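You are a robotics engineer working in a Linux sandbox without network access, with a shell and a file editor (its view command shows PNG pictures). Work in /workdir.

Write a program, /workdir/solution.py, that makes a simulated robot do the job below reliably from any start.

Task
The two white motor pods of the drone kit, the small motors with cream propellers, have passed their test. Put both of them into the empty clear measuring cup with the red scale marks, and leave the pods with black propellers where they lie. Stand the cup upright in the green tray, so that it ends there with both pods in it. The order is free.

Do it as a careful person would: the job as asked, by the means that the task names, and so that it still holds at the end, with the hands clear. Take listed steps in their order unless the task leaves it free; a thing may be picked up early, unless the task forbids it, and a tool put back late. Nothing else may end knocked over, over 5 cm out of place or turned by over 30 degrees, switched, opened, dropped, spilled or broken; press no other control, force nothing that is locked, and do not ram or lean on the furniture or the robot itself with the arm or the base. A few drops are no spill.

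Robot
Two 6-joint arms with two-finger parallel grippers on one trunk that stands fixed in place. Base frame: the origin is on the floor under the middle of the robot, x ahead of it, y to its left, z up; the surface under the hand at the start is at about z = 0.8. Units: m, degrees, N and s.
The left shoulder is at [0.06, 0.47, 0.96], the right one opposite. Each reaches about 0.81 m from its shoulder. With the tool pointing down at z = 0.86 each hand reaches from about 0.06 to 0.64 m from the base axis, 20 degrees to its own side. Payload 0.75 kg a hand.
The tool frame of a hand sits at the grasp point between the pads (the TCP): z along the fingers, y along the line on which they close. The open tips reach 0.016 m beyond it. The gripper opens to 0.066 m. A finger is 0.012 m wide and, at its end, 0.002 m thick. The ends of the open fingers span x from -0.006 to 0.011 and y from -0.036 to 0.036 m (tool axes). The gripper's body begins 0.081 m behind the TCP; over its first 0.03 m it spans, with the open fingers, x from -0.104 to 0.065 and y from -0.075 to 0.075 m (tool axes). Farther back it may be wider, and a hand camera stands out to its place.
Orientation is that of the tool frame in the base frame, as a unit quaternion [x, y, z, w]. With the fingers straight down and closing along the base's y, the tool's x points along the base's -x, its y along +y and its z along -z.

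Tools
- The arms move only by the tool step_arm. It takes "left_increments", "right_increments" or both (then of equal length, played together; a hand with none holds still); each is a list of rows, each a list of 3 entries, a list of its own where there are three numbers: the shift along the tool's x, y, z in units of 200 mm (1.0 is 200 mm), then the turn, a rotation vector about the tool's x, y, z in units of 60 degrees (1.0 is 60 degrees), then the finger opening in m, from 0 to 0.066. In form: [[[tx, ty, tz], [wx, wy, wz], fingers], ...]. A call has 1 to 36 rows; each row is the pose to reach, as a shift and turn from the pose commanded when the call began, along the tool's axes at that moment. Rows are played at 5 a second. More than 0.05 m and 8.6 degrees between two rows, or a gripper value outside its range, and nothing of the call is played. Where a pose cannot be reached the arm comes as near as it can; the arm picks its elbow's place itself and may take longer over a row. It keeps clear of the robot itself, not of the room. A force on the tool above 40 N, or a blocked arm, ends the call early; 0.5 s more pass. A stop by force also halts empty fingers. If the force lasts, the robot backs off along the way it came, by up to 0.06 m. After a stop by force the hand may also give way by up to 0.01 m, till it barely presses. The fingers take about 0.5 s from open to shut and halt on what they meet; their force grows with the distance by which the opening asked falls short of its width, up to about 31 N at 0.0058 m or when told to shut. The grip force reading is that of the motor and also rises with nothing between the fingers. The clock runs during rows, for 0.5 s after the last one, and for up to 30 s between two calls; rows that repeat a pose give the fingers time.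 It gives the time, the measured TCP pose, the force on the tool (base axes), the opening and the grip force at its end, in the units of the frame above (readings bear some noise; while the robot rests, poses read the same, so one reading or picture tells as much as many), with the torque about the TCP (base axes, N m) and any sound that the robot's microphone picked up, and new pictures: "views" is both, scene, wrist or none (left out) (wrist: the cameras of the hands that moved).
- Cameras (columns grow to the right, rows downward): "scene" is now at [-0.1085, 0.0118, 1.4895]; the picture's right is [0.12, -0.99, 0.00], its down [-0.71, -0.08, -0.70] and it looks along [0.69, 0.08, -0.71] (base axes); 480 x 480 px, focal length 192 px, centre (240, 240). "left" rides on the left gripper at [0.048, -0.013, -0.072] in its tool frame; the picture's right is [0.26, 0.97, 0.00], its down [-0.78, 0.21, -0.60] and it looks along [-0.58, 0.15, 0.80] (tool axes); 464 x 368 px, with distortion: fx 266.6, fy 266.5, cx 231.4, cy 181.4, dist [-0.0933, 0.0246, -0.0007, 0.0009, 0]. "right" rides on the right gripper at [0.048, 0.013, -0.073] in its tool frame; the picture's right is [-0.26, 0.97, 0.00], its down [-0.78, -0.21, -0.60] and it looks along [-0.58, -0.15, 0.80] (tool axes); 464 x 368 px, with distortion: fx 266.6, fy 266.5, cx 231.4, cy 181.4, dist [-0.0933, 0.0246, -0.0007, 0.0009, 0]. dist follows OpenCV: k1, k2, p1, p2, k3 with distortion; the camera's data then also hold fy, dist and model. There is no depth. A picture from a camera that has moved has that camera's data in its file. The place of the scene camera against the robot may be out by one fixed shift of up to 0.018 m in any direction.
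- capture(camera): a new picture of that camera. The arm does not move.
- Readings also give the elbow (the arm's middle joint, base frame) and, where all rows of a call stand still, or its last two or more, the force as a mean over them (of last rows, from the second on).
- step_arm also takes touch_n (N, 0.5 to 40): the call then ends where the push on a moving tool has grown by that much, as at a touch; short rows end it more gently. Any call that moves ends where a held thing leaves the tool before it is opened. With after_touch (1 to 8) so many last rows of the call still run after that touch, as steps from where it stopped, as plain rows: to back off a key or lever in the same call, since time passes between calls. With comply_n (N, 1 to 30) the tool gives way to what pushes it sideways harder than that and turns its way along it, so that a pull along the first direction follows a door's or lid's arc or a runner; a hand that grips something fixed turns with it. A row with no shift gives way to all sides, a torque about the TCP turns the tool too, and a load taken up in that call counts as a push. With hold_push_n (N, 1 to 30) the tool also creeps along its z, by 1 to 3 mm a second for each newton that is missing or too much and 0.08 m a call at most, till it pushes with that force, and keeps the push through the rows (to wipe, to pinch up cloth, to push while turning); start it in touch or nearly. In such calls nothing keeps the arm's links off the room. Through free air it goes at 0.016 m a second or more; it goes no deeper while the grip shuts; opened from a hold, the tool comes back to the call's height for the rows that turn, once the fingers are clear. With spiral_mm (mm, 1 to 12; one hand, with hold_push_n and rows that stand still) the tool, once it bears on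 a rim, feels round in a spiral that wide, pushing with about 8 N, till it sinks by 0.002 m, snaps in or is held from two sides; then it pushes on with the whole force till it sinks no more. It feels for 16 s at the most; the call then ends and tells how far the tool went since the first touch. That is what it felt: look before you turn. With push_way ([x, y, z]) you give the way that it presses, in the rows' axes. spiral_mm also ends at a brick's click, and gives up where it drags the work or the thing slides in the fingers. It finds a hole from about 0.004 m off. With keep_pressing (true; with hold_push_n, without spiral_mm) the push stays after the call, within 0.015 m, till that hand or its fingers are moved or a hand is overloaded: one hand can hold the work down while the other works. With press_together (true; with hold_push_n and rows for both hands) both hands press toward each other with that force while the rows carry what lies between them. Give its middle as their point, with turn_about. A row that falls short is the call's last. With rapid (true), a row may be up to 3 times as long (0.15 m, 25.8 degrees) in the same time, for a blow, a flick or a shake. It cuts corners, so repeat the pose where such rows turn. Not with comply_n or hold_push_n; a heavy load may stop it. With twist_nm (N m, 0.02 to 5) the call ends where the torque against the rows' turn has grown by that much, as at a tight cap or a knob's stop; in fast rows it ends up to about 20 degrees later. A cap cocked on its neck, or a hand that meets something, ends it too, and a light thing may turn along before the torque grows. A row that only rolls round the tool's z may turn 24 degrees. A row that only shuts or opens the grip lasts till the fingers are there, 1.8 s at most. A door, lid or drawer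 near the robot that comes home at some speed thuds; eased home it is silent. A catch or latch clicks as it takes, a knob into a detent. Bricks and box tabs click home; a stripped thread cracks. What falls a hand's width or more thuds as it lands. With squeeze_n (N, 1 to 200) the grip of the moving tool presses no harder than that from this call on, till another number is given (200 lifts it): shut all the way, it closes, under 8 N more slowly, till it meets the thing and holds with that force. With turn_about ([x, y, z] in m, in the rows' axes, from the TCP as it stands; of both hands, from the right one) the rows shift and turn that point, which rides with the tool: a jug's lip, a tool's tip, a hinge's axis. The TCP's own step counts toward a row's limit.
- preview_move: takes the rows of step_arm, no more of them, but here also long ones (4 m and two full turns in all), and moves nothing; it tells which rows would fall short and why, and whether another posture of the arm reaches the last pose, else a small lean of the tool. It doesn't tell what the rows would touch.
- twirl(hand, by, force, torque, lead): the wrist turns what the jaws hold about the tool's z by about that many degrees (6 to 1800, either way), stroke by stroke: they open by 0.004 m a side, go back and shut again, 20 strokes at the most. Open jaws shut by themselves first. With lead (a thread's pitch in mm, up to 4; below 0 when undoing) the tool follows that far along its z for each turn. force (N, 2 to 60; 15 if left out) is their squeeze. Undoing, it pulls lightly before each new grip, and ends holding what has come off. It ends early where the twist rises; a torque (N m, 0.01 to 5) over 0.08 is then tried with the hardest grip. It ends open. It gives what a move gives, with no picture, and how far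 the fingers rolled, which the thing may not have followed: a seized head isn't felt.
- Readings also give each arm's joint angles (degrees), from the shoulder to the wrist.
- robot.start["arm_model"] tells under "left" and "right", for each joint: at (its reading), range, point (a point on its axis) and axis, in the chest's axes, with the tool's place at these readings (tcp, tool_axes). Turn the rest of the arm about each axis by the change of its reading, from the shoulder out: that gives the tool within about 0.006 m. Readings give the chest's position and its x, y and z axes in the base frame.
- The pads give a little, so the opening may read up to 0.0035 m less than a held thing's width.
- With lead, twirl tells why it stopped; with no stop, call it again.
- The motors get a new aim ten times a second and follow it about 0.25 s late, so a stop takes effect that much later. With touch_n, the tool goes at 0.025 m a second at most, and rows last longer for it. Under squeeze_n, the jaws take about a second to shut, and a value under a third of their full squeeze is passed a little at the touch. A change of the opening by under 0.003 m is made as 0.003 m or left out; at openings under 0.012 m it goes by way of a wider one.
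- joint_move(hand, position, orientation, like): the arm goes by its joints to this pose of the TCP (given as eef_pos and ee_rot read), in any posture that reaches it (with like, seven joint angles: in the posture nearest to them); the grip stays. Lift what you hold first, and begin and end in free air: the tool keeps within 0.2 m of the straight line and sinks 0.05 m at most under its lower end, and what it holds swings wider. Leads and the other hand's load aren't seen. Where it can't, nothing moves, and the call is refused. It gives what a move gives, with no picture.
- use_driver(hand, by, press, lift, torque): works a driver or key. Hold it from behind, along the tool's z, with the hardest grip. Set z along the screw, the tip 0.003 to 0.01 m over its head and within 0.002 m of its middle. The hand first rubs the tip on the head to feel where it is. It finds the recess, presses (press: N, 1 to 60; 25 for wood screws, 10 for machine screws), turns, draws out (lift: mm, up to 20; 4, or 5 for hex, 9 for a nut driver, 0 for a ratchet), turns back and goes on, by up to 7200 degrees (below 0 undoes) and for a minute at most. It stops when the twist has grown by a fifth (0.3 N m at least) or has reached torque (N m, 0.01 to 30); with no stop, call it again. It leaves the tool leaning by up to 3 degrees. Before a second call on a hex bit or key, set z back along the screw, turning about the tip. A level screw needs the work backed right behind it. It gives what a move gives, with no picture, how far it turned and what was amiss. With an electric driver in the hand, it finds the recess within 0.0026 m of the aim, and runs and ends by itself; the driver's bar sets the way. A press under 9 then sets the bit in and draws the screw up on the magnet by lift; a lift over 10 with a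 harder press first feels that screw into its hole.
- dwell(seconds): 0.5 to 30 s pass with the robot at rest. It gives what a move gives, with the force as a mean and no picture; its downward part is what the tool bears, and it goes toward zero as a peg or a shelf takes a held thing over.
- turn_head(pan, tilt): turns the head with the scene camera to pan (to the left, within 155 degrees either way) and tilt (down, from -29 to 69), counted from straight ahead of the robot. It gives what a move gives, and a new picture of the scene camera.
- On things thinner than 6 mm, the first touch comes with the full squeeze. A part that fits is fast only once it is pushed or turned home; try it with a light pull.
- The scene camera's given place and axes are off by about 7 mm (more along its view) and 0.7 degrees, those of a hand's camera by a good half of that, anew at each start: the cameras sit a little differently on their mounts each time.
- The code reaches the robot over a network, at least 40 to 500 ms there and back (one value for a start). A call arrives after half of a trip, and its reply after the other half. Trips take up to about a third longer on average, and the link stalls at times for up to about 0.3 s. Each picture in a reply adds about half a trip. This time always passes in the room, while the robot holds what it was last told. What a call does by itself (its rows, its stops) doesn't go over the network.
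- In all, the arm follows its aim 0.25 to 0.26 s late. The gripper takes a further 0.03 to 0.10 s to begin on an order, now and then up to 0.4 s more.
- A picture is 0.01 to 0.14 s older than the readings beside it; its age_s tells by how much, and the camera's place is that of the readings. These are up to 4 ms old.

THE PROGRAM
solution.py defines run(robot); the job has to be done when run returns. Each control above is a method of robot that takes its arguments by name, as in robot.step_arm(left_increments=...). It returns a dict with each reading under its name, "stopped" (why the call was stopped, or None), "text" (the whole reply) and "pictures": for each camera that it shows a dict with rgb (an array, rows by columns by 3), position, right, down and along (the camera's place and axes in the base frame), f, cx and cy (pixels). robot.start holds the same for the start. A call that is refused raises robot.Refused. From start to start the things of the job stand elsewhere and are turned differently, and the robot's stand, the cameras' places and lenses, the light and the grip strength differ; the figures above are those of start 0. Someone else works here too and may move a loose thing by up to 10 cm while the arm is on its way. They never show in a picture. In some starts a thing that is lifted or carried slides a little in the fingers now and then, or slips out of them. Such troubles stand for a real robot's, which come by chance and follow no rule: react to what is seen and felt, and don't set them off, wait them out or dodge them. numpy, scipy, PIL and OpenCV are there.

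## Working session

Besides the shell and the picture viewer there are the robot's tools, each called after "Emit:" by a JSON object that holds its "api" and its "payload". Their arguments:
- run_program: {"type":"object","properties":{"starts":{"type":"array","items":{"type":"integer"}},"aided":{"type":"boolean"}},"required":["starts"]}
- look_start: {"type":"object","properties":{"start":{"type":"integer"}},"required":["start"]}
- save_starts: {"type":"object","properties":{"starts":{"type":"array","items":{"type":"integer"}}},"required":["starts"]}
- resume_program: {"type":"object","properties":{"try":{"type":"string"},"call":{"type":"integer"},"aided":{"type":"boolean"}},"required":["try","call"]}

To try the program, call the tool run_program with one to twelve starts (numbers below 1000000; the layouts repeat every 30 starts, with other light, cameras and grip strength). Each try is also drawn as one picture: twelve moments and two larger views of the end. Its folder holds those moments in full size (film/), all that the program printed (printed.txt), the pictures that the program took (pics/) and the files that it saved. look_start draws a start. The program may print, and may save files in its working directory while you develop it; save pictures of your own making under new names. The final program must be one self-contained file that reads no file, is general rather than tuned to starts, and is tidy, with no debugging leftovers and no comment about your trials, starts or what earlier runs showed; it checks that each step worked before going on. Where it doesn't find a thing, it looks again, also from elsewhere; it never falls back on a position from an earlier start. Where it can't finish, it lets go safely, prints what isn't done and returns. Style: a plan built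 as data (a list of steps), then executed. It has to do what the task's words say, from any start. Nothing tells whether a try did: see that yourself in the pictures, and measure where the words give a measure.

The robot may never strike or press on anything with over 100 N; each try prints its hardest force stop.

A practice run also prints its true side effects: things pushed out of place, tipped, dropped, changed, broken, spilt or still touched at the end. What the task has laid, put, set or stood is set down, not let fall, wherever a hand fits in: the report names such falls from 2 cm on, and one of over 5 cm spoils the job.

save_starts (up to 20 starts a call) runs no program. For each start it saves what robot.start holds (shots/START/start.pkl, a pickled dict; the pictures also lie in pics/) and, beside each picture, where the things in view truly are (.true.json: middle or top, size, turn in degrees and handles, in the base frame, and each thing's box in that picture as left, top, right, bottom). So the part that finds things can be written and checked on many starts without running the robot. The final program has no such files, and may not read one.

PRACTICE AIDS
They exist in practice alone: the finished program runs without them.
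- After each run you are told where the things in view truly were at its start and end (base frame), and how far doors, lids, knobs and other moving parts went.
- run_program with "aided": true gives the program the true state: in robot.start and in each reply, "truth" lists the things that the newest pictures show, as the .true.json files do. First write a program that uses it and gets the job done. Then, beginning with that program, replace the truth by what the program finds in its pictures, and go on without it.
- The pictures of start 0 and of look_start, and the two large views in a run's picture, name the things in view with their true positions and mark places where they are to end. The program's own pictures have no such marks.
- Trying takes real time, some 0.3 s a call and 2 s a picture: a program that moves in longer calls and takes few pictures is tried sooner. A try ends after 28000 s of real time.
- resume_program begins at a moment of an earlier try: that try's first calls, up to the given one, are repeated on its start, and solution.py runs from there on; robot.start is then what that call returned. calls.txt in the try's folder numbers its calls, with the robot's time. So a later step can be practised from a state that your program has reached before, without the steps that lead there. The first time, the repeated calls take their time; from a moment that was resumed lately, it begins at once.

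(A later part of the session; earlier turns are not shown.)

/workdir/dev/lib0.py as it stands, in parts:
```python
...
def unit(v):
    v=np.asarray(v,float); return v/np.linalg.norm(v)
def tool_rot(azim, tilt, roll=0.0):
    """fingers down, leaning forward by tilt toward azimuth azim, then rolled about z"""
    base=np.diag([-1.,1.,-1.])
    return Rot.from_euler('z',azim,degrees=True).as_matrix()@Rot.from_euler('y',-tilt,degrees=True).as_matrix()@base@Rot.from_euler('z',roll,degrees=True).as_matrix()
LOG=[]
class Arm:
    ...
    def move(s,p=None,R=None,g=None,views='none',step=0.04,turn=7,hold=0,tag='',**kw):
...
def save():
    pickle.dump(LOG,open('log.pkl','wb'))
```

View /tmp/a.png

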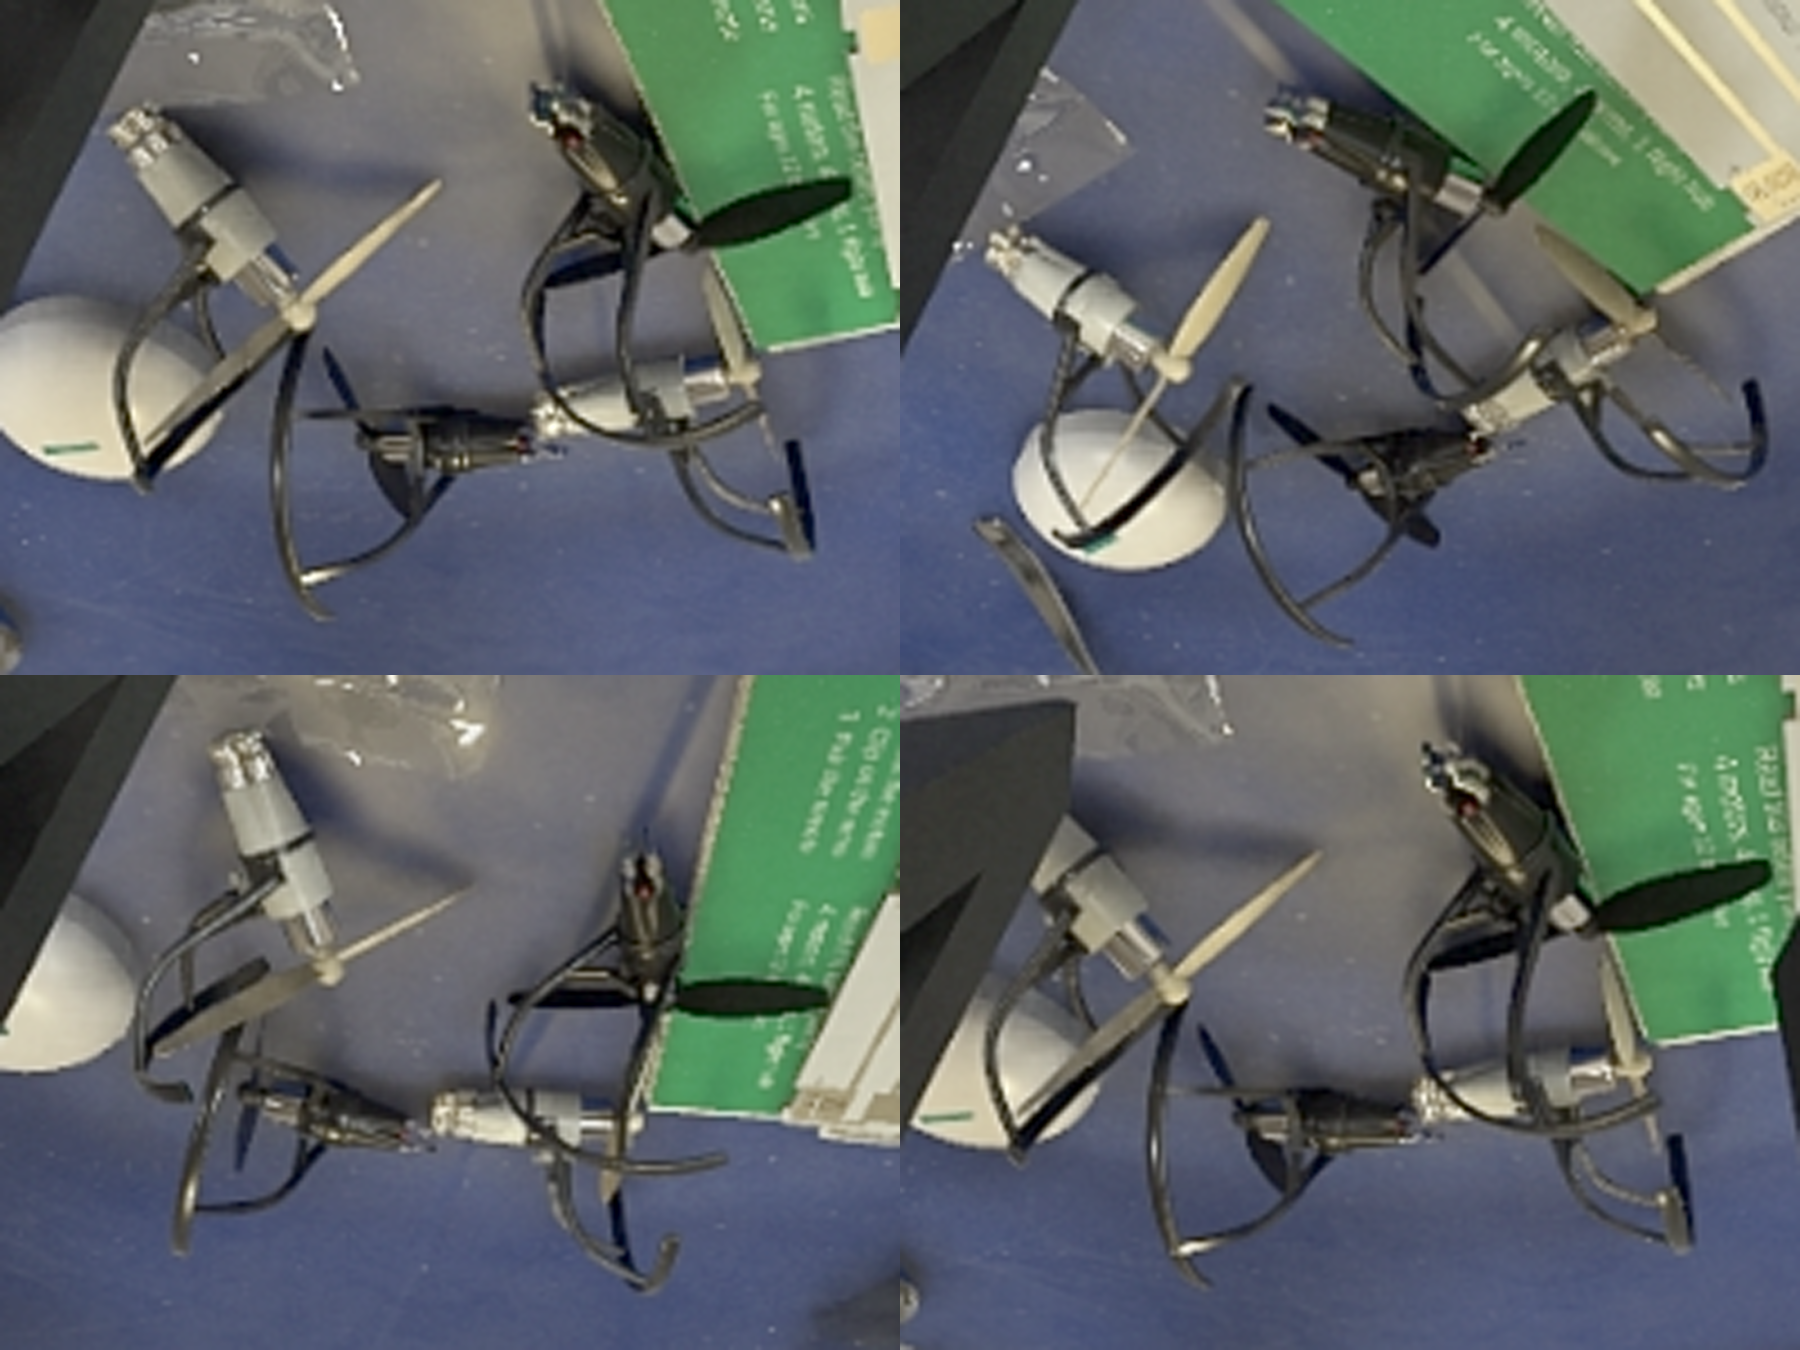

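View /workdir/runs/004_start6/film.png

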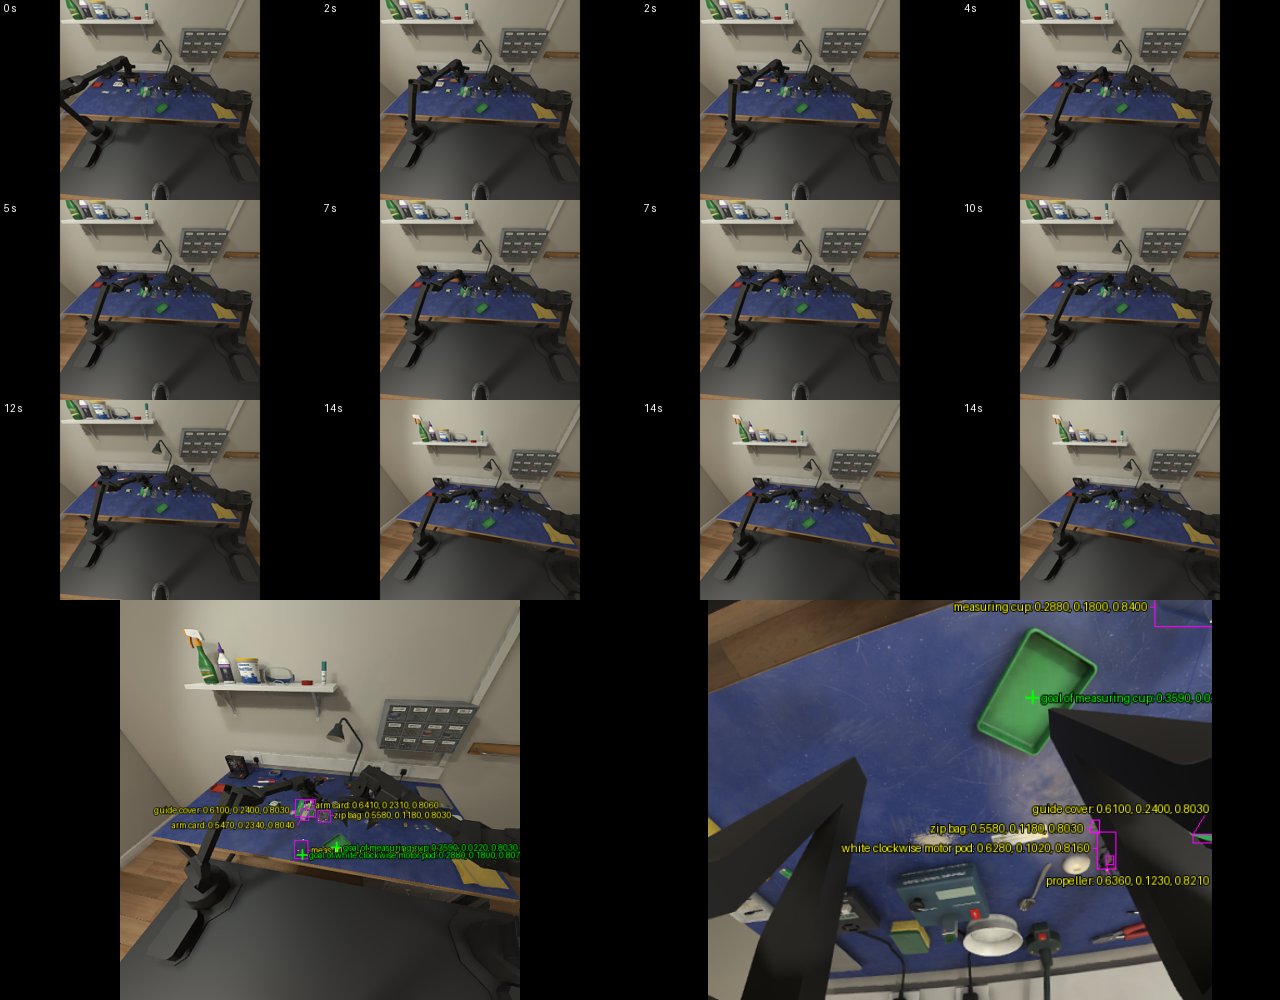

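```bash
cd /workdir/dev; python3 -c "
import pkgutil; print(sorted(m.name for m in pkgutil.iter_modules() if 'packages' in str(m.module_finder)))"; which gcc g++ cc; python3 --version
cat > kin.py <<'EOF'
import numpy as np
from scipy.spatial.transform import Rotation as Rot
SH={'left':np.array([0.06,0.47,0.96]),'right':np.array([0.06,-0.47,0.96])}
SG={'left':-1.0,'right':1.0}
UP=np.hypot(0.06,0.3); UA=np.arctan2(0.06,0.3); FORE=0.3; HAND=0.1997
def Rz(a):
    c,s=np.cos(a),np.sin(a); return np.array([[c,-s,0],[s,c,0],[0,0,1]])
def Ry(a):
    c,s=np.cos(a),np.sin(a); return np.array([[c,0,s],[0,1,0],[-s,0,c]])
def fk(side,q):
    q=np.radians(q); s=SG[side]
    R=Rz(s*q[0])@Ry(q[1]); p=SH[side]+R@[0.06,0,0.3]
    R=R@Ry(q[2]); p=p+R@[0,0,FORE]
    R=R@Rz(s*q[3])@Ry(q[4])@Rz(s*q[5]); return p+R@[0,0,HAND],R
def ik(side,p,R):
    s=SG[side]; w=p-R[:,2]*HAND-SH[side]
    a=np.arctan2(w[1],w[0]); r=np.hypot(w[0],w[1]); d=np.hypot(r,w[2])
    c=(d*d-UP*UP-FORE*FORE)/(2*UP*FORE)
    if abs(c)>1: return None
    e=np.arccos(c); q2=np.arctan2(r,w[2])-np.arctan2(FORE*np.sin(e),UP+FORE*np.cos(e))-UA; q3=e+UA
    M=(Rz(a)@Ry(q2+q3)).T@R
    q5=np.arccos(np.clip(M[2,2],-1,1)); q4=np.arctan2(M[1,2],M[0,2]); q6=np.arctan2(M[2,1],-M[2,0])
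    return np.degrees([s*a,q2,q3,s*q4,q5,s*q6])
def six(j): return np.array(j)[[0,1,3,4,5,6]]
EOF
python3 -c "
from kin import *
import pickle
L=pickle.load(open('../runs/004_start6/log.pkl','rb'))
for tag,r,p,R in L:
  for side in ('left','right'):
    q=six(r[side+'_joint angles']); a,A=fk(side,q)
    Q=Rot.from_quat(r[side+'_ee_rot']).as_matrix()
    print(side,np.round((a-r[side+'_eef_pos'])*1000,1),np.round(Rot.from_matrix(A@Q.T).as_rotvec(degrees=True),2), np.round(ik(side,np.array(r[side+'_eef_pos']),Q)-q,2), None if p is None or side=='right' else np.round(q-ik(side,p,R),2))
"

```

```text
['OpenGL', 'PIL', 'absl', 'etils', 'fsspec', 'glfw', 'importlib_resources', 'mujoco', 'numpy', 'scipy', 'typing_extensions', 'zipp']
Python 3.13.15
left [0.1 0.3 0.3] [0.08 0.11 0.01] [ 0.03 -0.08  0.15  0.01 -0.21  0.02] None
right [ 0.2  0.2 -0.4] [-0.11 -0.03  0.1 ] [-0.02 -0.14  0.15  0.08 -0.09  0.1 ] None
left [ 0.3 -0.  -0.3] [0.07 0.06 0.01] [-0.   -0.15  0.2   0.03 -0.14 -0.01] [ 0.29 -0.3   0.23  0.    0.27  0.4 ]
right [ 0.3  0.3 -0.2] [-0.08  0.01  0.1 ] [ 0.   -0.18  0.27  0.03 -0.16  0.11] None
left [ 0.2 -0.5 -0.3] [ 0.04 -0.   -0.09] [-0.05 -0.19  0.31  0.03 -0.14  0.04] [ 0.09  0.15 -0.51  0.    0.95  0.1 ]
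right [0.3 0.4 0.1] [ 0.01 -0.03  0.1 ] [-0.   -0.13  0.24  0.03 -0.08  0.11] None
left [ 0.4 -0.2  0.1] [-0.    0.04  0.01] [ 0.01 -0.15  0.3  -0.02 -0.19  0.  ] [-0.01  2.16 -0.86  0.    0.9   0.1 ]
right [ 0.4  0.3 -0.2] [ 0.01 -0.03  0.1 ] [ 0.01 -0.1   0.12  0.03 -0.    0.12] None
left [-0.1 -0.5 -0.2] [ 0.   -0.01 -0.19] [-0.05 -0.03  0.01 -0.    0.02  0.15] [ 0.21  0.04 -0.2  -0.11  0.23  0.31]
right [0.  0.3 0.1] [0.05 0.05 0.12] [ 0.01 -0.08  0.16 -0.07 -0.05  0.12] None
left [ 0.2 -0.2 -0.3] [ 0.04  0.02 -0.08] [-0.01 -0.15  0.24  0.02 -0.12  0.07] [-0.03  0.24 -0.6   0.01  0.73 -0.11]
right [0.  0.3 0. ] [0.05 0.05 0.12] [ 0.01 -0.07  0.13 -0.07 -0.03  0.12] None
left [ 0.6 -0.1  0.1] [0.02 0.02 0.09] [ 0.02 -0.14  0.29  0.03 -0.18 -0.09] [ 0.09  2.22 -1.1  -0.4   0.68  0.3 ]
right [ 0.   0.3 -0.1] [0.05 0.05 0.12] [ 0.01 -0.07  0.1  -0.07 -0.01  0.12] None
left [ 0.3  0.1 -0.6] [ 0.08  0.09 -0.05] [ 0.02 -0.17  0.22  0.   -0.17  0.07] None
right [ 0.   0.3 -0.1] [0.05 0.05 0.12] [ 0.01 -0.07  0.1  -0.07 -0.01  0.12] Nonewhich: no gcc in (/usr/local/sbin:/usr/local/bin:/usr/sbin:/usr/bin:/sbin:/bin)
which: no g++ in (/usr/local/sbin:/usr/local/bin:/usr/sbin:/usr/bin:/sbin:/bin)
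which: no cc in (/usr/local/sbin:/usr/local/bin:/usr/sbin:/usr/bin:/sbin:/bin)
```

```bash
cd /workdir/dev; sed -i 's/UP=np.hypot(0.06,0.3); UA=np.arctan2(0.06,0.3)/UP=np.hypot(0.05955,0.3); UA=np.arctan2(0.05955,0.3)/; s/R@\[0.06,0,0.3\]/R@[0.05955,0,0.3]/' kin.py
cat > e2.py <<'EOF'
CAMP=np.array([0.048,-0.013,-0.072]); CAMA=unit([-0.58,0.15,0.80])
def run(robot):
    L=Arm(robot,'left'); Rr=Arm(robot,'right')
    LOG.append(('start',dict(robot.start),None,None))
    T=robot.start['truth']
    sh=np.array([0.06,0.47])
    def look(c,dist,daz,tilt,roll,tag,up=0.25):
        az=np.degrees(np.arctan2(*(c[:2]-sh)[::-1]))
        R=tool_rot(az+daz,tilt,roll)
        d=unit(CAMA+up*np.array([-0.78,0.21,-0.60]))
        p=c-R@(CAMP+d*dist)
        q=ik('left',p,R)
        if q is None or q[2]<20: print('unreach',tag,daz,tilt,roll); return
        low=min((p+R@np.array(v))[2] for v in [(-0.104,0,-0.081),(0.065,0,-0.081),(-.03,.075,-.081),(-.03,-.075,-.081),(0,.036,.016),(0,-.036,.016)])
        if low<0.862: print('low',tag,daz,tilt,roll,low); return
        L.move(p,R,views='wrist',hold=1,tag=tag)
    c=np.array([0.66,0.145,0.815])
    L.move([0.5,0.22,1.0],tool_rot(-28,10))
    for a in [(0.3,0,0,0),(0.22,0,0,0),(0.17,0,0,0),(0.17,-30,0,0),(0.18,-20,15,30),(0.17,0,20,60),(0.17,0,30,90),(0.16,0,35,120),(0.16,0,40,150),(0.16,0,45,165),(0.2,0,40,165),(0.16,20,45,130),(0.16,-20,45,130),(0.19,0,30,60),(0.2,0,10,0),
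              (0.17,30,0,0),(0.18,20,15,-30),(0.17,0,20,-60),(0.17,0,30,-90),(0.16,0,35,-120),(0.16,0,40,-150),(0.16,0,45,-165),(0.16,20,45,-130),(0.16,-20,45,-130),(0.2,0,30,-70),(0.2,0,25,0)]:
        look(c,*a,'pods',up=0.1)
    L.move([0.45,0.25,1.05],tool_rot(-28,0))
    cup=np.array([t['centre'] for t in T if t['name']=='measuring cup'][0])
    for a in [(0.3,0,-20,0),(0.22,0,-25,0),(0.18,0,-30,0),(0.18,0,-15,0),(0.19,0,0,0),(0.19,0,0,60),(0.19,0,0,120),(0.19,0,0,40),(0.19,0,0,-60),(0.19,0,0,-120),(0.21,0,0,-30),(0.21,0,20,0)]:
        look(cup,*a,'cup',up=0.0)
    # fingers seen from the other hand
    L.move([0.36,0.12,1.0],tool_rot(-50,20),g=0.03)
    Rr.move([0.30,-0.08,1.02],tool_rot(60,30),views='wrist',tag='fing')
    for roll in (0,45,90,135):
        L.move([0.36,0.06,1.0],tool_rot(-50,10,roll),g=0.012,hold=3,tag='fingL',views='wrist')
        r=robot.capture(camera='right'); LOG.append(('fingR',dict(r),None,None))
    for g in (0.0,0.02,0.04,0.066):
        L.move(g=g,hold=4,views='wrist',tag='open')
    save()
EOF
cat lib0.py kin.py e2.py > ../solution.py
```

```text
(no output)
```

Emit:
{"api": "run_program", "payload": {"starts": [7], "aided": true}}

```text
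start 7: the program ran to its end; ended at 67 s after 33 calls; force stops 1, the hardest at 40 N; side effects: pod was to be left alone; picture: runs/005_start7/film.png
truly, at the start (base frame, m): white clockwise motor pod middle [0.654, 0.169, 0.82], turned 2.0 degrees; measuring cup middle [0.353, 0.25, 0.84], turned 4.0 degrees; white clockwise motor pod middle [0.578, 0.102, 0.816], turned -63.0 degrees; green pass tray top [0.356, -0.114, 0.803], turned 18.0 degrees; pass tray middle [0.356, -0.114, 0.811], turned 18.0 degrees; arm card middle [0.497, 0.234, 0.804], turned 177.0 degrees; guide cover middle [0.56, 0.24, 0.803], turned to -0.0 degrees (shut 0.0, open 178.0); build guide middle [0.56, 0.24, 0.802], turned -86.0 degrees; micro plug middle [0.478, 0.106, 0.802], turned -93.0 degrees; parts list middle [0.565, 0.239, 0.8], its own corners [[0.487, 0.287, 0.8], [0.494, 0.18, 0.8], [0.644, 0.19, 0.8], [0.636, 0.298, 0.8]], 100% lying open; zip bag middle [0.508, 0.118, 0.803], its own corners [[0.462, 0.15, 0.804], [0.458, 0.092, 0.805], [0.552, 0.086, 0.802], [0.556, 0.144, 0.805]], 100% lying open; charging lead middle [0.507, 0.12, 0.801]; arm card middle [0.591, 0.231, 0.806], turned 180.0 degrees; arm card middle [0.597, 0.242, 0.804], turned -180.0 degrees; black anticlockwise motor pod middle [0.589, 0.166, 0.821], turned 87.0 degrees; propeller middle [0.586, 0.123, 0.821], turned to 0.0 degrees (shut 0.0, open 360.0)
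truly, at the end (base frame, m): white clockwise motor pod middle [0.695, 0.286, 0.82], turned -49.0 degrees; measuring cup middle [0.353, 0.25, 0.84], turned 4.0 degrees; white clockwise motor pod middle [0.578, 0.102, 0.816], turned -63.0 degrees; green pass tray top [0.356, -0.114, 0.803], turned 18.0 degrees; USB plug middle [0.518, 0.124, 0.803], turned -124.0 degrees; zip bag middle [0.508, 0.118, 0.803], its own corners [[0.462, 0.15, 0.804], [0.458, 0.092, 0.805], [0.552, 0.086, 0.802], [0.556, 0.144, 0.805]], 100% lying open; charging lead middle [0.507, 0.12, 0.801]; propeller middle [0.586, 0.123, 0.821], turned to 0.0 degrees (shut 0.0, open 360.0); micro plug middle [0.478, 0.106, 0.802], turned -93.0 degrees; drone canopy middle [0.618, 0.061, 0.809], turned -90.0 degrees; black anticlockwise motor pod middle [0.636, 0.162, 0.821], turned 138.0 degrees; propeller middle [0.647, 0.106, 0.805], turned to 2.7 degrees (shut 0.0, open 360.0); black anticlockwise motor pod middle [0.642, 0.125, 0.818], turned 173.0 degrees; propeller middle [0.624, 0.179, 0.805], turned to -1.9 degrees (shut 0.0, open 360.0); arm card middle [0.532, -0.025, 0.801], turned -88.0 degrees; arm card middle [0.482, 0.237, 0.804], turned -180.0 degrees
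truly, parts that move: guide cover turns from 0 (shut) to 178 (open) degrees: -0 at the start, -0 to -0 on the way, -0 at the end; propeller turns from 0 (shut) to 360 (open) degrees: 0 at the start, 0 to 0 on the way, 0 at the end; propeller turns from 0 (shut) to 360 (open) degrees: 0 at the start, 0 to 0 on the way, 0 at the end; propeller turns from 0 (shut) to 360 (open) degrees: 1.3 at the start, 1.3 to 1.3 on the way, 1.3 at the end; propeller turns from 0 (shut) to 360 (open) degrees: 0 at the start, 0 to 0 on the way, 0 at the end; propeller turns from 0 (shut) to 360 (open) degrees: 0 at the start, 0 to 7.4 on the way, 7.4 at the end; propeller turns from 0 (shut) to 360 (open) degrees: -0.1 at the start, -0.1 to -0.1 on the way, -0.1 at the end; propeller turns from 0 (shut) to 360 (open) degrees: 1.3 at the start, 1.3 to 1.3 on the way, 1.3 at the end
J [22.2, 52.0, 0.0, 60.4, 9.8, 27.7, -106.5] None
cup cmd [0.3018 0.2113 0.9201] err mm [ 357.9   16.  -100.8] deg [  3.1 -42.4 -50.2] F [-6.2, 1.2, -0.2] w 0.0661 0.0 J [22.0, 46.4, 0.0, 74.6, 0.1, 18.0, -7.6] stopped in row 15 (left hand): the force on the tool passed its limit at 40 N (the readings are from after the stop); the commanded pose is now the measured one
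cup cmd [0.3609 0.1863 0.9201] err mm [306.7 -15.8 -71.7] deg [  3.4 -42.7 -50.8] F [-21.2, 12.7, 1.9] w 0.0655 0.0 J [27.2, 49.6, 0.0, 62.0, -7.3, 27.4, 62.3] None
cup cmd [0.2774 0.2405 0.9361] err mm [384.6  11.8 -98.3] deg [  1.9 -43.9 -50.3] F [16.1, -11.8, 2.1] w 0.0653 0.0 J [18.8, 43.0, 0.0, 77.8, 11.4, 17.3, -50.5] None
cup cmd [0.2601 0.2966 0.905 ] err mm [451.3 -15.7 -58.4] deg [  0.5 -44.8 -50.3] F [-24.3, -6.2, 16.9] w 0.0648 0.0 J [7.2, 53.3, 0.0, 62.2, 64.0, 36.2, -134.7] None
 cmd [0.36 0.12 1.  ] err mm [ 211.4   27.7 -132. ] deg [  3.2 -41.2 -50.9] F [15.8, -7.5, -7.3] w 0.0299 0.0 J [26.8, 34.6, 0.0, 89.4, 55.5, 20.2, -130.8] None
fing cmd [ 0.3  -0.08  1.02] err mm [-0.4 -0.1 -4.7] deg [-0.9  0.6 -0.1] F [7.1, 14.8, 2.3] w 0.0661 0.1 J [58.0, 1.8, 0.0, 101.3, 1.3, 48.1, -2.5] None
fingL cmd [0.36 0.06 1.  ] err mm [ 170.8   49.5 -150.4] deg [  4.  -41.5 -51. ] F [14.0, -9.9, -4.1] w 0.0119 0.2 J [37.9, 34.0, 0.0, 92.6, -7.6, 11.0, -62.1] None
fingL cmd [0.36 0.06 1.  ] err mm [ 170.7   50.1 -150. ] deg [  4.1 -41.5 -51.4] F [8.7, -5.4, -4.7] w 0.0119 0.1 J [37.9, 33.9, 0.0, 92.6, -7.0, 11.1, -108.1] None
fingL cmd [0.36 0.06 1.  ] err mm [ 170.3   50.6 -149.8] deg [  4.  -41.2 -51.1] F [0.6, 2.5, -6.7] w 0.0119 0.0 J [37.8, 33.8, 0.0, 92.6, -6.8, 11.4, -153.0] None
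fingL cmd [0.36 0.06 1.  ] err mm [ 171.9   50.  -147.8] deg [ -1.8 -38.6 -35.6] F [10.2, -7.1, -6.1] w 0.0119 0.0 J [38.1, 33.8, 0.0, 92.7, -12.8, 10.8, -175.4] None
open cmd [0.36 0.06 1.  ] err mm [ 171.4   50.2 -147.9] deg [ -1.6 -38.6 -35.8] F [7.4, -5.5, -6.1] w 0.0 22.1 J [38.2, 33.7, 0.0, 92.7, -13.2, 11.0, -175.3] None
open cmd [0.36 0.06 1.  ] err mm [ 171.4   50.1 -147.3] deg [ -1.4 -38.8 -35.8] F [6.8, -4.4, -4.3] w 0.02 0.0 J [38.3, 33.6, 0.0, 92.8, -15.1, 11.0, -173.3] None
open cmd [0.36 0.06 1.  ] err mm [ 170.5   48.2 -146.8] deg [ -2.  -38.7 -35.7] F [9.0, -9.6, -3.5] w 0.04 0.0 J [38.3, 33.6, 0.0, 92.8, -12.1, 10.7, -176.0] None
open cmd [0.36 0.06 1.  ] err mm [ 170.7   48.9 -146.8] deg [ -1.9 -38.9 -35.7] F [9.9, -7.6, -3.6] w 0.0661 0.2 J [38.3, 33.5, 0.0, 92.9, -13.2, 10.7, -175.0] None
```

```bash
cd /workdir/runs/005_start7; cut -c1-230 printed.txt | head -42; cat calls.txt | head -30 | tr '\n' ';'
```

```text
 cmd [0.5  0.22 1.  ] err mm [-4.6  0.3  2.8] deg [0.4 0.3 0.3] F [-15.9, 8.3, -5.0] w 0.0661 0.2 J [30.1, 22.4, 0.0, 70.4, -0.6, 77.8, 2.3] None
pods cmd [0.5114 0.1822 0.9639] err mm [0.8 1.1 2.6] deg [-0.  -0.1 -0. ] F [-23.5, 15.9, -6.9] w 0.0661 0.2 J [32.4, 39.1, 0.0, 48.7, 0.0, 92.1, 3.9] None
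unreach pods 0 0 0
unreach pods 0 0 0
unreach pods -30 0 0
low pods -20 15 30 0.8354421947892904
low pods 0 20 60 0.8237439127893236
low pods 0 30 90 0.8212476379061475
low pods 0 35 120 0.8307651330953466
low pods 0 40 150 0.853306215996332
pods cmd [0.6768 0.1682 0.8836] err mm [-3.1 -1.9 -1.1] deg [0.2 0.4 0.1] F [-15.6, 6.6, 2.6] w 0.0661 0.0 J [25.8, 47.1, 0.0, 61.4, 3.8, 27.0, -170.2] None
pods cmd [0.6877 0.1775 0.9207] err mm [-2.4 -1.5  0.9] deg [-0.1  0.4  0. ] F [-27.5, 11.7, -3.0] w 0.0661 0.0 J [24.4, 49.1, 0.0, 47.9, 4.0, 43.4, -170.8] None
low pods 20 45 130 0.8346862238277059
low pods -20 45 130 0.8346862238277057
low pods 0 30 60 0.8169068647966758
low pods 0 10 0 0.858982011260757
unreach pods 30 0 0
low pods 20 15 -30 0.8400047365538262
low pods 0 20 -60 0.8331788511512984
low pods 0 30 -90 0.8371743729519454
low pods 0 35 -120 0.8448973131410765
pods cmd [0.6643 0.1244 0.8863] err mm [18.1 44.5 31.8] deg [-22.2  12.2  30.7] F [-9.4, 4.7, 1.9] w 0.0661 0.1 J [25.4, 49.4, 0.0, 47.9, 2.3, 43.0, -174.3] None
pods cmd [0.6674 0.1399 0.8888] err mm [ 9.1 42.9  0.5] deg [-20.2  13.4  30.3] F [26.6, -12.1, -2.7] w 0.0661 0.0 J [25.4, 46.7, 0.0, 59.5, -2.5, 32.1, -156.6] None
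low pods 20 45 -130 0.8500970597804732
low pods -20 45 -130 0.8500970597804732
low pods 0 30 -70 0.8451256649260461
low pods 0 25 0 0.8336754698619463
 cmd [0.45 0.25 1.05] err mm [ 210.   -65.4 -147.3] deg [  50.7  -36.4 -155.4] F [24.2, -12.2, -1.9] w 0.0661 0.0 J [24.5, 41.5, 0.0, 67.4, 6.4, 27.7, -174.4] None
cup cmd [0.285  0.261  1.0411] err mm [ 389.8  -73.2 -116.5] deg [  26.8  -27.3 -156. ] F [-7.9, 2.9, -1.3] w 0.0661 0.1 J [24.0, 41.5, 0.0, 64.6, 4.5, 27.4, -174.4] None
cup cmd [0.3184 0.2509 0.968 ] err mm [ 359.5  -83.6 -102.8] deg [  29.4  -28.7 -155.9] F [4.8, -1.4, 5.4] w 0.0661 0.1 J [26.2, 47.1, 0.0, 69.9, -3.0, 9.4, -166.5] None
cup cmd [0.3343 0.2465 0.9307] err mm [343.3 -87.8 -87.5] deg [  26.5  -27.4 -156.4] F [1.7, -3.1, 2.8] w 0.0661 0.0 J [27.3, 49.9, 0.0, 70.8, -32.3, 3.7, -136.4] None
cup cmd [0.3159 0.2603 0.9242] err mm [ 380.7 -111.1  -82.5] deg [  26.4  -26.4 -157. ] F [-29.6, 13.4, 2.2] w 0.0661 0.1 J [26.3, 59.9, 0.0, 42.9, 2.5, 36.2, -171.9] None
cup cmd [0.2939 0.275  0.9201] err mm [ 409.5 -128.7  -78.9] deg [  38.2  -33.1 -153. ] F [6.6, -4.0, 1.7] w 0.0661 0.1 J [25.9, 71.0, 0.0, 18.8, 3.5, 54.3, -172.2] None
cup cmd [0.3451 0.3137 0.9201] err mm [ 357.6 -168.7  -80.8] deg [ 14.5 -38.4 -98.5] F [-17.3, 8.3, 0.7] w 0.0661 0.0 J [26.1, 71.3, 0.0, 18.4, 3.1, 54.5, -174.0] None
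cup cmd [0.4042 0.2887 0.9201] err mm [ 298.5 -143.9  -80.6] deg [ -6.  -36.2 -40.8] F [-16.4, 7.4, -0.1] w 0.0661 0.1 J [26.1, 71.4, 0.0, 18.3, 3.1, 54.5, -174.0] None
cup cmd [0.3238 0.3071 0.9201] err mm [ 358.9 -108.3  -88.8] deg [ -4.9 -41.1 -42.8] F [22.0, -9.4, 11.0] w 0.0632 0.0 J [22.2, 52.0, 0.0, 60.4, 9.8, 27.7, -106.5] None
cup cmd [0.3018 0.2113 0.9201] err mm [ 357.9   16.  -100.8] deg [  3.1 -42.4 -50.2] F [-6.2, 1.2, -0.2] w 0.0661 0.0 J [22.0, 46.4, 0.0, 74.6, 0.1, 18.0, -7.6] stopped in row 15 (left hand): the force on the tool passed its limit
cup cmd [0.3609 0.1863 0.9201] err mm [306.7 -15.8 -71.7] deg [  3.4 -42.7 -50.8] F [-21.2, 12.7, 1.9] w 0.0655 0.0 J [27.2, 49.6, 0.0, 62.0, -7.3, 27.4, 62.3] None
cup cmd [0.2774 0.2405 0.9361] err mm [384.6  11.8 -98.3] deg [  1.9 -43.9 -50.3] F [16.1, -11.8, 2.1] w 0.0653 0.0 J [18.8, 43.0, 0.0, 77.8, 11.4, 17.3, -50.5] None
cup cmd [0.2601 0.2966 0.905 ] err mm [451.3 -15.7 -58.4] deg [  0.5 -44.8 -50.3] F [-24.3, -6.2, 16.9] w 0.0648 0.0 J [7.2, 53.3, 0.0, 62.2, 64.0, 36.2, -134.7] None
 cmd [0.36 0.12 1.  ] err mm [ 211.4   27.7 -132. ] deg [  3.2 -41.2 -50.9] F [15.8, -7.5, -7.3] w 0.0299 0.0 J [26.8, 34.6, 0.0, 89.4, 55.5, 20.2, -130.8] None
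fing cmd [ 0.3  -0.08  1.02] err mm [-0.4 -0.1 -4.7] deg [-0.9  0.6 -0.1] F [7.1, 14.8, 2.3] w 0.0661 0.1 J [58.0, 1.8, 0.0, 101.3, 1.3, 48.1, -2.5] None
1 1.7 s step_arm;2 3.2 s step_arm;3 9.3 s step_arm;4 10.7 s step_arm;5 12.1 s step_arm;6 13.8 s step_arm;7 15.1 s step_arm;8 16.1 s step_arm;9 17.8 s step_arm;10 19.3 s step_arm;11 21.2 s step_arm;12 22.6 s step_arm;13 23.9 s step_arm;14 25.0 s step_arm;15 28.6 s step_arm;16 32.3 s step_arm;17 35.2 s step_arm;18 39.0 s step_arm;19 41.3 s step_arm;20 43.4 s step_arm;21 46.3 s step_arm;22 48.4 s step_arm;23 48.8 s capture;24 51.8 s step_arm;25 52.2 s capture;26 55.2 s step_arm;27 55.6 s capture;28 57.6 s step_arm;29 58.0 s capture;30 60.2 s step_arm;
```

```bash
cd /workdir/dev; python3 -c "
import pickle
L=pickle.load(open('../runs/005_start7/log.pkl','rb'))
print(L[5][1]['text'][-700:]); print(list(L[5][1].keys())[-8:])
"
cat > lib1.py <<'EOF'
import cv2, pickle, time
def unit(v):
    v=np.asarray(v,float); return v/np.linalg.norm(v)
def tool_rot(azim, tilt, roll=0.0):
    return Rz(np.radians(azim))@Ry(np.radians(180-tilt))@Rz(np.radians(roll))
LOG=[]
class Arm:
    def __init__(s,robot,side):
        s.robot=robot; s.side=side; s.last=robot.start
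        s.p,s.R=s.pose(); s.g=0.066; s.q=ik(side,s.p,s.R)
    def pose(s):
        return np.array(s.last[s.side+'_eef_pos']),Rot.from_quat(s.last[s.side+'_ee_rot']).as_matrix()
    def jm(s,q):
        p,R=fk(s.side,q)
        r=s.robot.joint_move(hand=s.side,position=list(p),orientation=list(Rot.from_matrix(R).as_quat()),like=list(np.insert(q,2,0)))
        s.last=r; s.p,s.R,s.q=p,R,np.array(q,float); s.rep('jm',r)
    def rep(s,tag,r):
        q,Q=s.pose()
        print(tag,'cmd',np.round(s.p,4),'err',np.round((q-s.p)*1000,1),'dq',np.round(six(r[s.side+'_joint angles'])-s.q,1),'F',r[s.side+'_ft_force'],'w',r[s.side+'_grip_width'],r[s.side+'_finger_force'],r['stopped'] or '')
        LOG.append((tag,dict(r),s.side,s.q.copy()))
    def move(s,p=None,R=None,**kw):
        q=ik(s.side,s.p if p is None else np.asarray(p,float),s.R if R is None else R)
        if q is None: print('unreachable',p); return
        return s.go(q,**kw)
    def go(s,q,g=None,views='none',step=0.04,turn=7,hold=0,tag='',**kw):
        g=s.g if g is None else g; q=np.array(q,float)
        n=1
        while True:
            P=[fk(s.side,s.q+(q-s.q)*k/n) for k in range(n+1)]
            if all(np.linalg.norm(a[0]-b[0])<=step and np.degrees(Rot.from_matrix(a[1].T@b[1]).magnitude())<=turn for a,b in zip(P,P[1:])): break
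            n+=1
        P=P[1:]+[P[-1]]*hold
        for i in range(0,len(P),18):
            part=P[i:i+18]
            rows=[[list(s.R.T@(p-s.p)/0.2),list(Rot.from_matrix(s.R.T@R).as_rotvec(degrees=True)/60),float(g)] for p,R in part]
            a={s.side+'_increments':rows}
            if views!='none' and i+18>=len(P): a['views']=views
            r=s.robot.step_arm(**a,**kw); s.last=r; s.p,s.R=part[-1]; s.g=g
            if r['stopped']:
                s.p,s.R=s.pose(); q=ik(s.side,s.p,s.R); break
        s.q=q; s.rep(tag,r)
        return r
def save():
    pickle.dump(LOG,open('log.pkl','wb'))
EOF
cat > e3.py <<'EOF'
def run(robot):
    L=Arm(robot,'left')
    q0=ik('left',np.array([0.62,0.2,0.92]),tool_rot(-26,35))
    print(q0)
    L.jm(q0); print(L.last['text'][-500:])
    for j,amp in enumerate([1.5,3,3,2,2,2]):
        for a in (0.33,0.67,1,0.67,0.33,0,-0.33,-0.67,-1,-0.67,-0.33,0):
            q=q0.copy(); q[j]+=a*amp; L.go(q,tag=f'j{j} {a*amp:.2f}')
    r=robot.dwell(seconds=5); L.last=r; L.rep('dwell',r)
    rng=np.random.default_rng(0)
    for k in range(60):
        a=rng.uniform(-60,-15); rad=rng.uniform(0.3,0.66)
        p=SH['left']+[rad*np.cos(np.radians(a)),rad*np.sin(np.radians(a)),rng.uniform(0.0,0.08)]
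        if p[0]<0.3: p[0]=0.3
        if p[1]<0.13: continue
        q=ik('left',p,tool_rot(a,rng.uniform(0,20)+(rad-0.3)*60,rng.uniform(-100,100)))
        if q is not None and q[2]>22 and q[4]>15: L.go(q,tag='rnd',hold=1,step=0.03)
    save()
EOF
cat kin.py lib1.py e3.py > ../solution.py
```

```text
9, 2.3, 43.0, -174.3]
left_elbow: [0.301, 0.356, 1.1099]
left hand out of reach, approached as far as the arm can: row 2 (row 2: joint 6 at its end (1 is at the shoulder); short by 0.007 m and 6.0 degrees)
right_eef_pos: [0.2877, -0.0402, 1.0662]
right_ee_rot: [0.0, 1.0, -0.007, -0.003]
right_ft_force: [-3.9, -7.7, -3.9]
right_moment: [0.15, -0.13, 0.02]
right_grip_width: 0.0661
right_finger_force: 0.1
right_joint angles: [62.1, 29.3, 0.0, 46.6, 0.0, 105.0, 62.0]
right_elbow: [0.1529, -0.2941, 1.1931]
left joints allow a turn about the tool's z of: [0.0, -350.0]
chest position: [-0.0, -0.0001, 0.9599]
chest axes: [[1.0, 0.0, 0.0], [0.0, 1.0, 0.0], [0.0, 0.0, 1.0]]
head pan, tilt: [3.4, 56.3]
['right_joint angles', 'right_elbow', "left joints allow a turn about the tool's z of", 'chest position', 'chest axes', 'head pan, tilt', 'truth', 'pictures']
```

Emit:
{"api": "run_program", "payload": {"starts": [7]}}

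```text
start 7: the program ran to its end; ended at 217 s after 121 calls; force stops 0; side effects: none; picture: runs/006_start7/film.png
truly, at the start (base frame, m): white clockwise motor pod middle [0.654, 0.169, 0.82], turned 2.0 degrees; measuring cup middle [0.353, 0.25, 0.84], turned 4.0 degrees; white clockwise motor pod middle [0.578, 0.102, 0.816], turned -63.0 degrees; green pass tray top [0.356, -0.114, 0.803], turned 18.0 degrees; pass tray middle [0.356, -0.114, 0.811], turned 18.0 degrees; arm card middle [0.497, 0.234, 0.804], turned 177.0 degrees; guide cover middle [0.56, 0.24, 0.803], turned to -0.0 degrees (shut 0.0, open 178.0); build guide middle [0.56, 0.24, 0.802], turned -86.0 degrees; micro plug middle [0.478, 0.106, 0.802], turned -93.0 degrees; parts list middle [0.565, 0.239, 0.8], its own corners [[0.487, 0.287, 0.8], [0.494, 0.18, 0.8], [0.644, 0.19, 0.8], [0.636, 0.298, 0.8]], 100% lying open; zip bag middle [0.508, 0.118, 0.803], its own corners [[0.462, 0.15, 0.804], [0.458, 0.092, 0.805], [0.552, 0.086, 0.802], [0.556, 0.144, 0.805]], 100% lying open; charging lead middle [0.507, 0.12, 0.801]; arm card middle [0.591, 0.231, 0.806], turned 180.0 degrees; arm card middle [0.597, 0.242, 0.804], turned -180.0 degrees; black anticlockwise motor pod middle [0.589, 0.166, 0.821], turned 87.0 degrees; propeller middle [0.586, 0.123, 0.821], turned to 0.0 degrees (shut 0.0, open 360.0)
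truly, at the end (base frame, m): white clockwise motor pod middle [0.654, 0.169, 0.82], turned 2.0 degrees; measuring cup middle [0.353, 0.25, 0.84], turned 4.0 degrees; white clockwise motor pod middle [0.578, 0.102, 0.816], turned -63.0 degrees; green pass tray top [0.356, -0.114, 0.803], turned 18.0 degrees; propeller middle [0.586, 0.123, 0.821], turned to 0.0 degrees (shut 0.0, open 360.0); black anticlockwise motor pod middle [0.589, 0.166, 0.821], turned 87.0 degrees; propeller middle [0.601, 0.184, 0.806], turned to 1.3 degrees (shut 0.0, open 360.0); black anticlockwise motor pod middle [0.642, 0.124, 0.818], turned 178.0 degrees; propeller middle [0.643, 0.186, 0.805], turned to 0.0 degrees (shut 0.0, open 360.0); propeller middle [0.649, 0.106, 0.805], turned to 0.0 degrees (shut 0.0, open 360.0); drone canopy middle [0.618, 0.061, 0.809], turned -90.0 degrees; arm card middle [0.591, 0.231, 0.806], turned 180.0 degrees; arm card middle [0.597, 0.242, 0.804], turned -180.0 degrees; zip bag middle [0.508, 0.118, 0.803], its own corners [[0.462, 0.15, 0.804], [0.458, 0.092, 0.805], [0.552, 0.086, 0.802], [0.556, 0.144, 0.805]], 100% lying open; charging lead middle [0.507, 0.12, 0.801]; guide cover middle [0.56, 0.24, 0.803], turned to -0.0 degrees (shut 0.0, open 178.0)
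truly, parts that move: guide cover turns from 0 (shut) to 178 (open) degrees: -0 at the start, -0 to -0 on the way, -0 at the end; propeller turns from 0 (shut) to 360 (open) degrees: 0 at the start, 0 to 1.3 on the way, 1.3 at the end; propeller turns from 0 (shut) to 360 (open) degrees: 1.3 at the start, 1.3 to 1.3 on the way, 1.3 at the end; propeller turns from 0 (shut) to 360 (open) degrees: 0 at the start, 0 to 0 on the way, 0 at the end; propeller turns from 0 (shut) to 360 (open) degrees: 0 at the start, 0 to 0 on the way, 0 at the end; propeller turns from 0 (shut) to 360 (open) degrees: 0 at the start, 0 to 0 on the way, 0 at the end; test key slides from 0 (shut) to 2 (open) mm: -0 at the start, -0 to -0 on the way, -0 at the end
1  0.2 -0.  -0.3] F [12.5, -4.5, 1.8] w 0.0661 0.0 
rnd cmd [0.3309 0.3282 1.0206] err [-0.5  0.4 -9.5] dq [-0.   1.2  0.5 -0.1 -0.2  0.1] F [1.5, 0.3, -6.8] w 0.0661 0.0 
rnd cmd [0.3844 0.1511 1.0373] err [-2.3  3.4 -7.2] dq [-0.1  0.1  1.  -0.   0.2 -0. ] F [-10.7, 10.6, -3.5] w 0.0661 0.0 
rnd cmd [0.3    0.1417 1.0069] err [  2.3   0.4 -12.9] dq [-0.3  1.9 -0.3 -0.   0.5 -0.1] F [9.3, -12.8, 3.3] w 0.0661 0.1 
rnd cmd [0.3917 0.2397 0.993 ] err [ -0.6  -1.5 -11.3] dq [ 0.1  1.7 -0.2  0.1  0.4 -0.1] F [7.9, -6.1, -2.1] w 0.0661 0.0 
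rnd cmd [0.4744 0.3446 1.0042] err [-2.3 -2.1 -6.8] dq [ 0.4  0.4  0.7  0.  -0.4  0.4] F [-14.2, 2.3, -6.1] w 0.0661 0.1 
rnd cmd [0.3402 0.353  0.9892] err [ 2.  -0.8 -7.1] dq [ 0.   1.5 -0.2 -0.1 -0.  -0.1] F [12.2, -4.1, 1.2] w 0.0661 0.2 
rnd cmd [0.3933 0.1607 0.9991] err [-3.7  3.3 -7.3] dq [0.  0.  1.  0.  0.2 0.5] F [-9.0, 9.2, -2.4] w 0.0661 0.0 
rnd cmd [0.3354 0.1838 1.029 ] err [  2.3  -2.3 -13.7] dq [-0.   1.9  0.1 -0.1 -0.5 -0.1] F [10.6, -9.5, 1.3] w 0.0661 0.0 
rnd cmd [0.6189 0.148  1.0341] err [ -0.9  -1.1 -11.6] dq [ 0.2  0.8  0.3 -0.1  0.2 -0.1] F [-25.2, 15.3, -8.7] w 0.0661 0.0 
rnd cmd [0.3    0.2057 1.0136] err [ 4.1  0.3 -7.4] dq [-0.6  1.6 -0.4  0.2  0.3 -1.2] F [10.3, -10.7, 0.5] w 0.0661 0.0 
rnd cmd [0.3667 0.2633 1.0021] err [-3.4  2.1 -6.1] dq [-0.1  0.1  0.9  0.2 -0.1 -0.6] F [-9.8, 5.1, -4.7] w 0.0661 0.0 
rnd cmd [0.5466 0.3322 0.9605] err [-4.8  0.3 -7.9] dq [ 0.2  0.2  0.8 -0.1  0.1  0.3] F [-14.2, 3.4, -0.5] w 0.0661 0.0 
rnd cmd [0.4063 0.2412 0.975 ] err [  2.2   0.5 -14. ] dq [-0.4  2.1 -0.1  0.3 -0.2 -0.7] F [13.9, -6.5, -1.6] w 0.0661 0.1 
rnd cmd [0.4884 0.181  1.037 ] err [-1.4  2.3 -7.4] dq [-0.2  0.3  0.9  0.1  0.  -0.1] F [-17.6, 11.9, -8.7] w 0.0661 0.1 
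rnd cmd [0.3855 0.3076 0.991 ] err [ 0.5 -2.4 -9.4] dq [ 0.3  1.8 -0.4 -0.1  0.5  0.3] F [13.4, -6.5, 2.4] w 0.0661 0.1 
rnd cmd [0.3874 0.3585 0.9659] err [-0.4 -1.3 -9.7] dq [ 0.2  1.9 -0.4 -0.   0.5  0.1] F [14.8, -5.6, 1.5] w 0.0661 0.1 
rnd cmd [0.4684 0.2201 0.9731] err [-2.9  3.7 -7.2] dq [-0.3  0.4  0.5  0.2  0.6 -0.2] F [-12.0, 7.3, -0.3] w 0.0661 0.0 
rnd cmd [0.4712 0.2513 1.0006] err [  1.5  -2.7 -16.4] dq [ 0.2  2.1 -0.1  0.  -0.3 -0.1] F [11.7, -7.4, -1.7] w 0.0661 0.0 
rnd cmd [0.3677 0.2628 1.0247] err [ 3.6  0.1 -9.5] dq [-0.4  1.7 -0.2 -0.  -0.1  0.2] F [14.1, -7.9, 3.1] w 0.0661 0.0 
rnd cmd [0.6018 0.1506 0.9652] err [ -4.5   1.  -11.2] dq [ 0.1  0.4  0.9 -0.   0.4 -0.3] F [-18.8, 10.9, -2.2] w 0.0661 0.1
```

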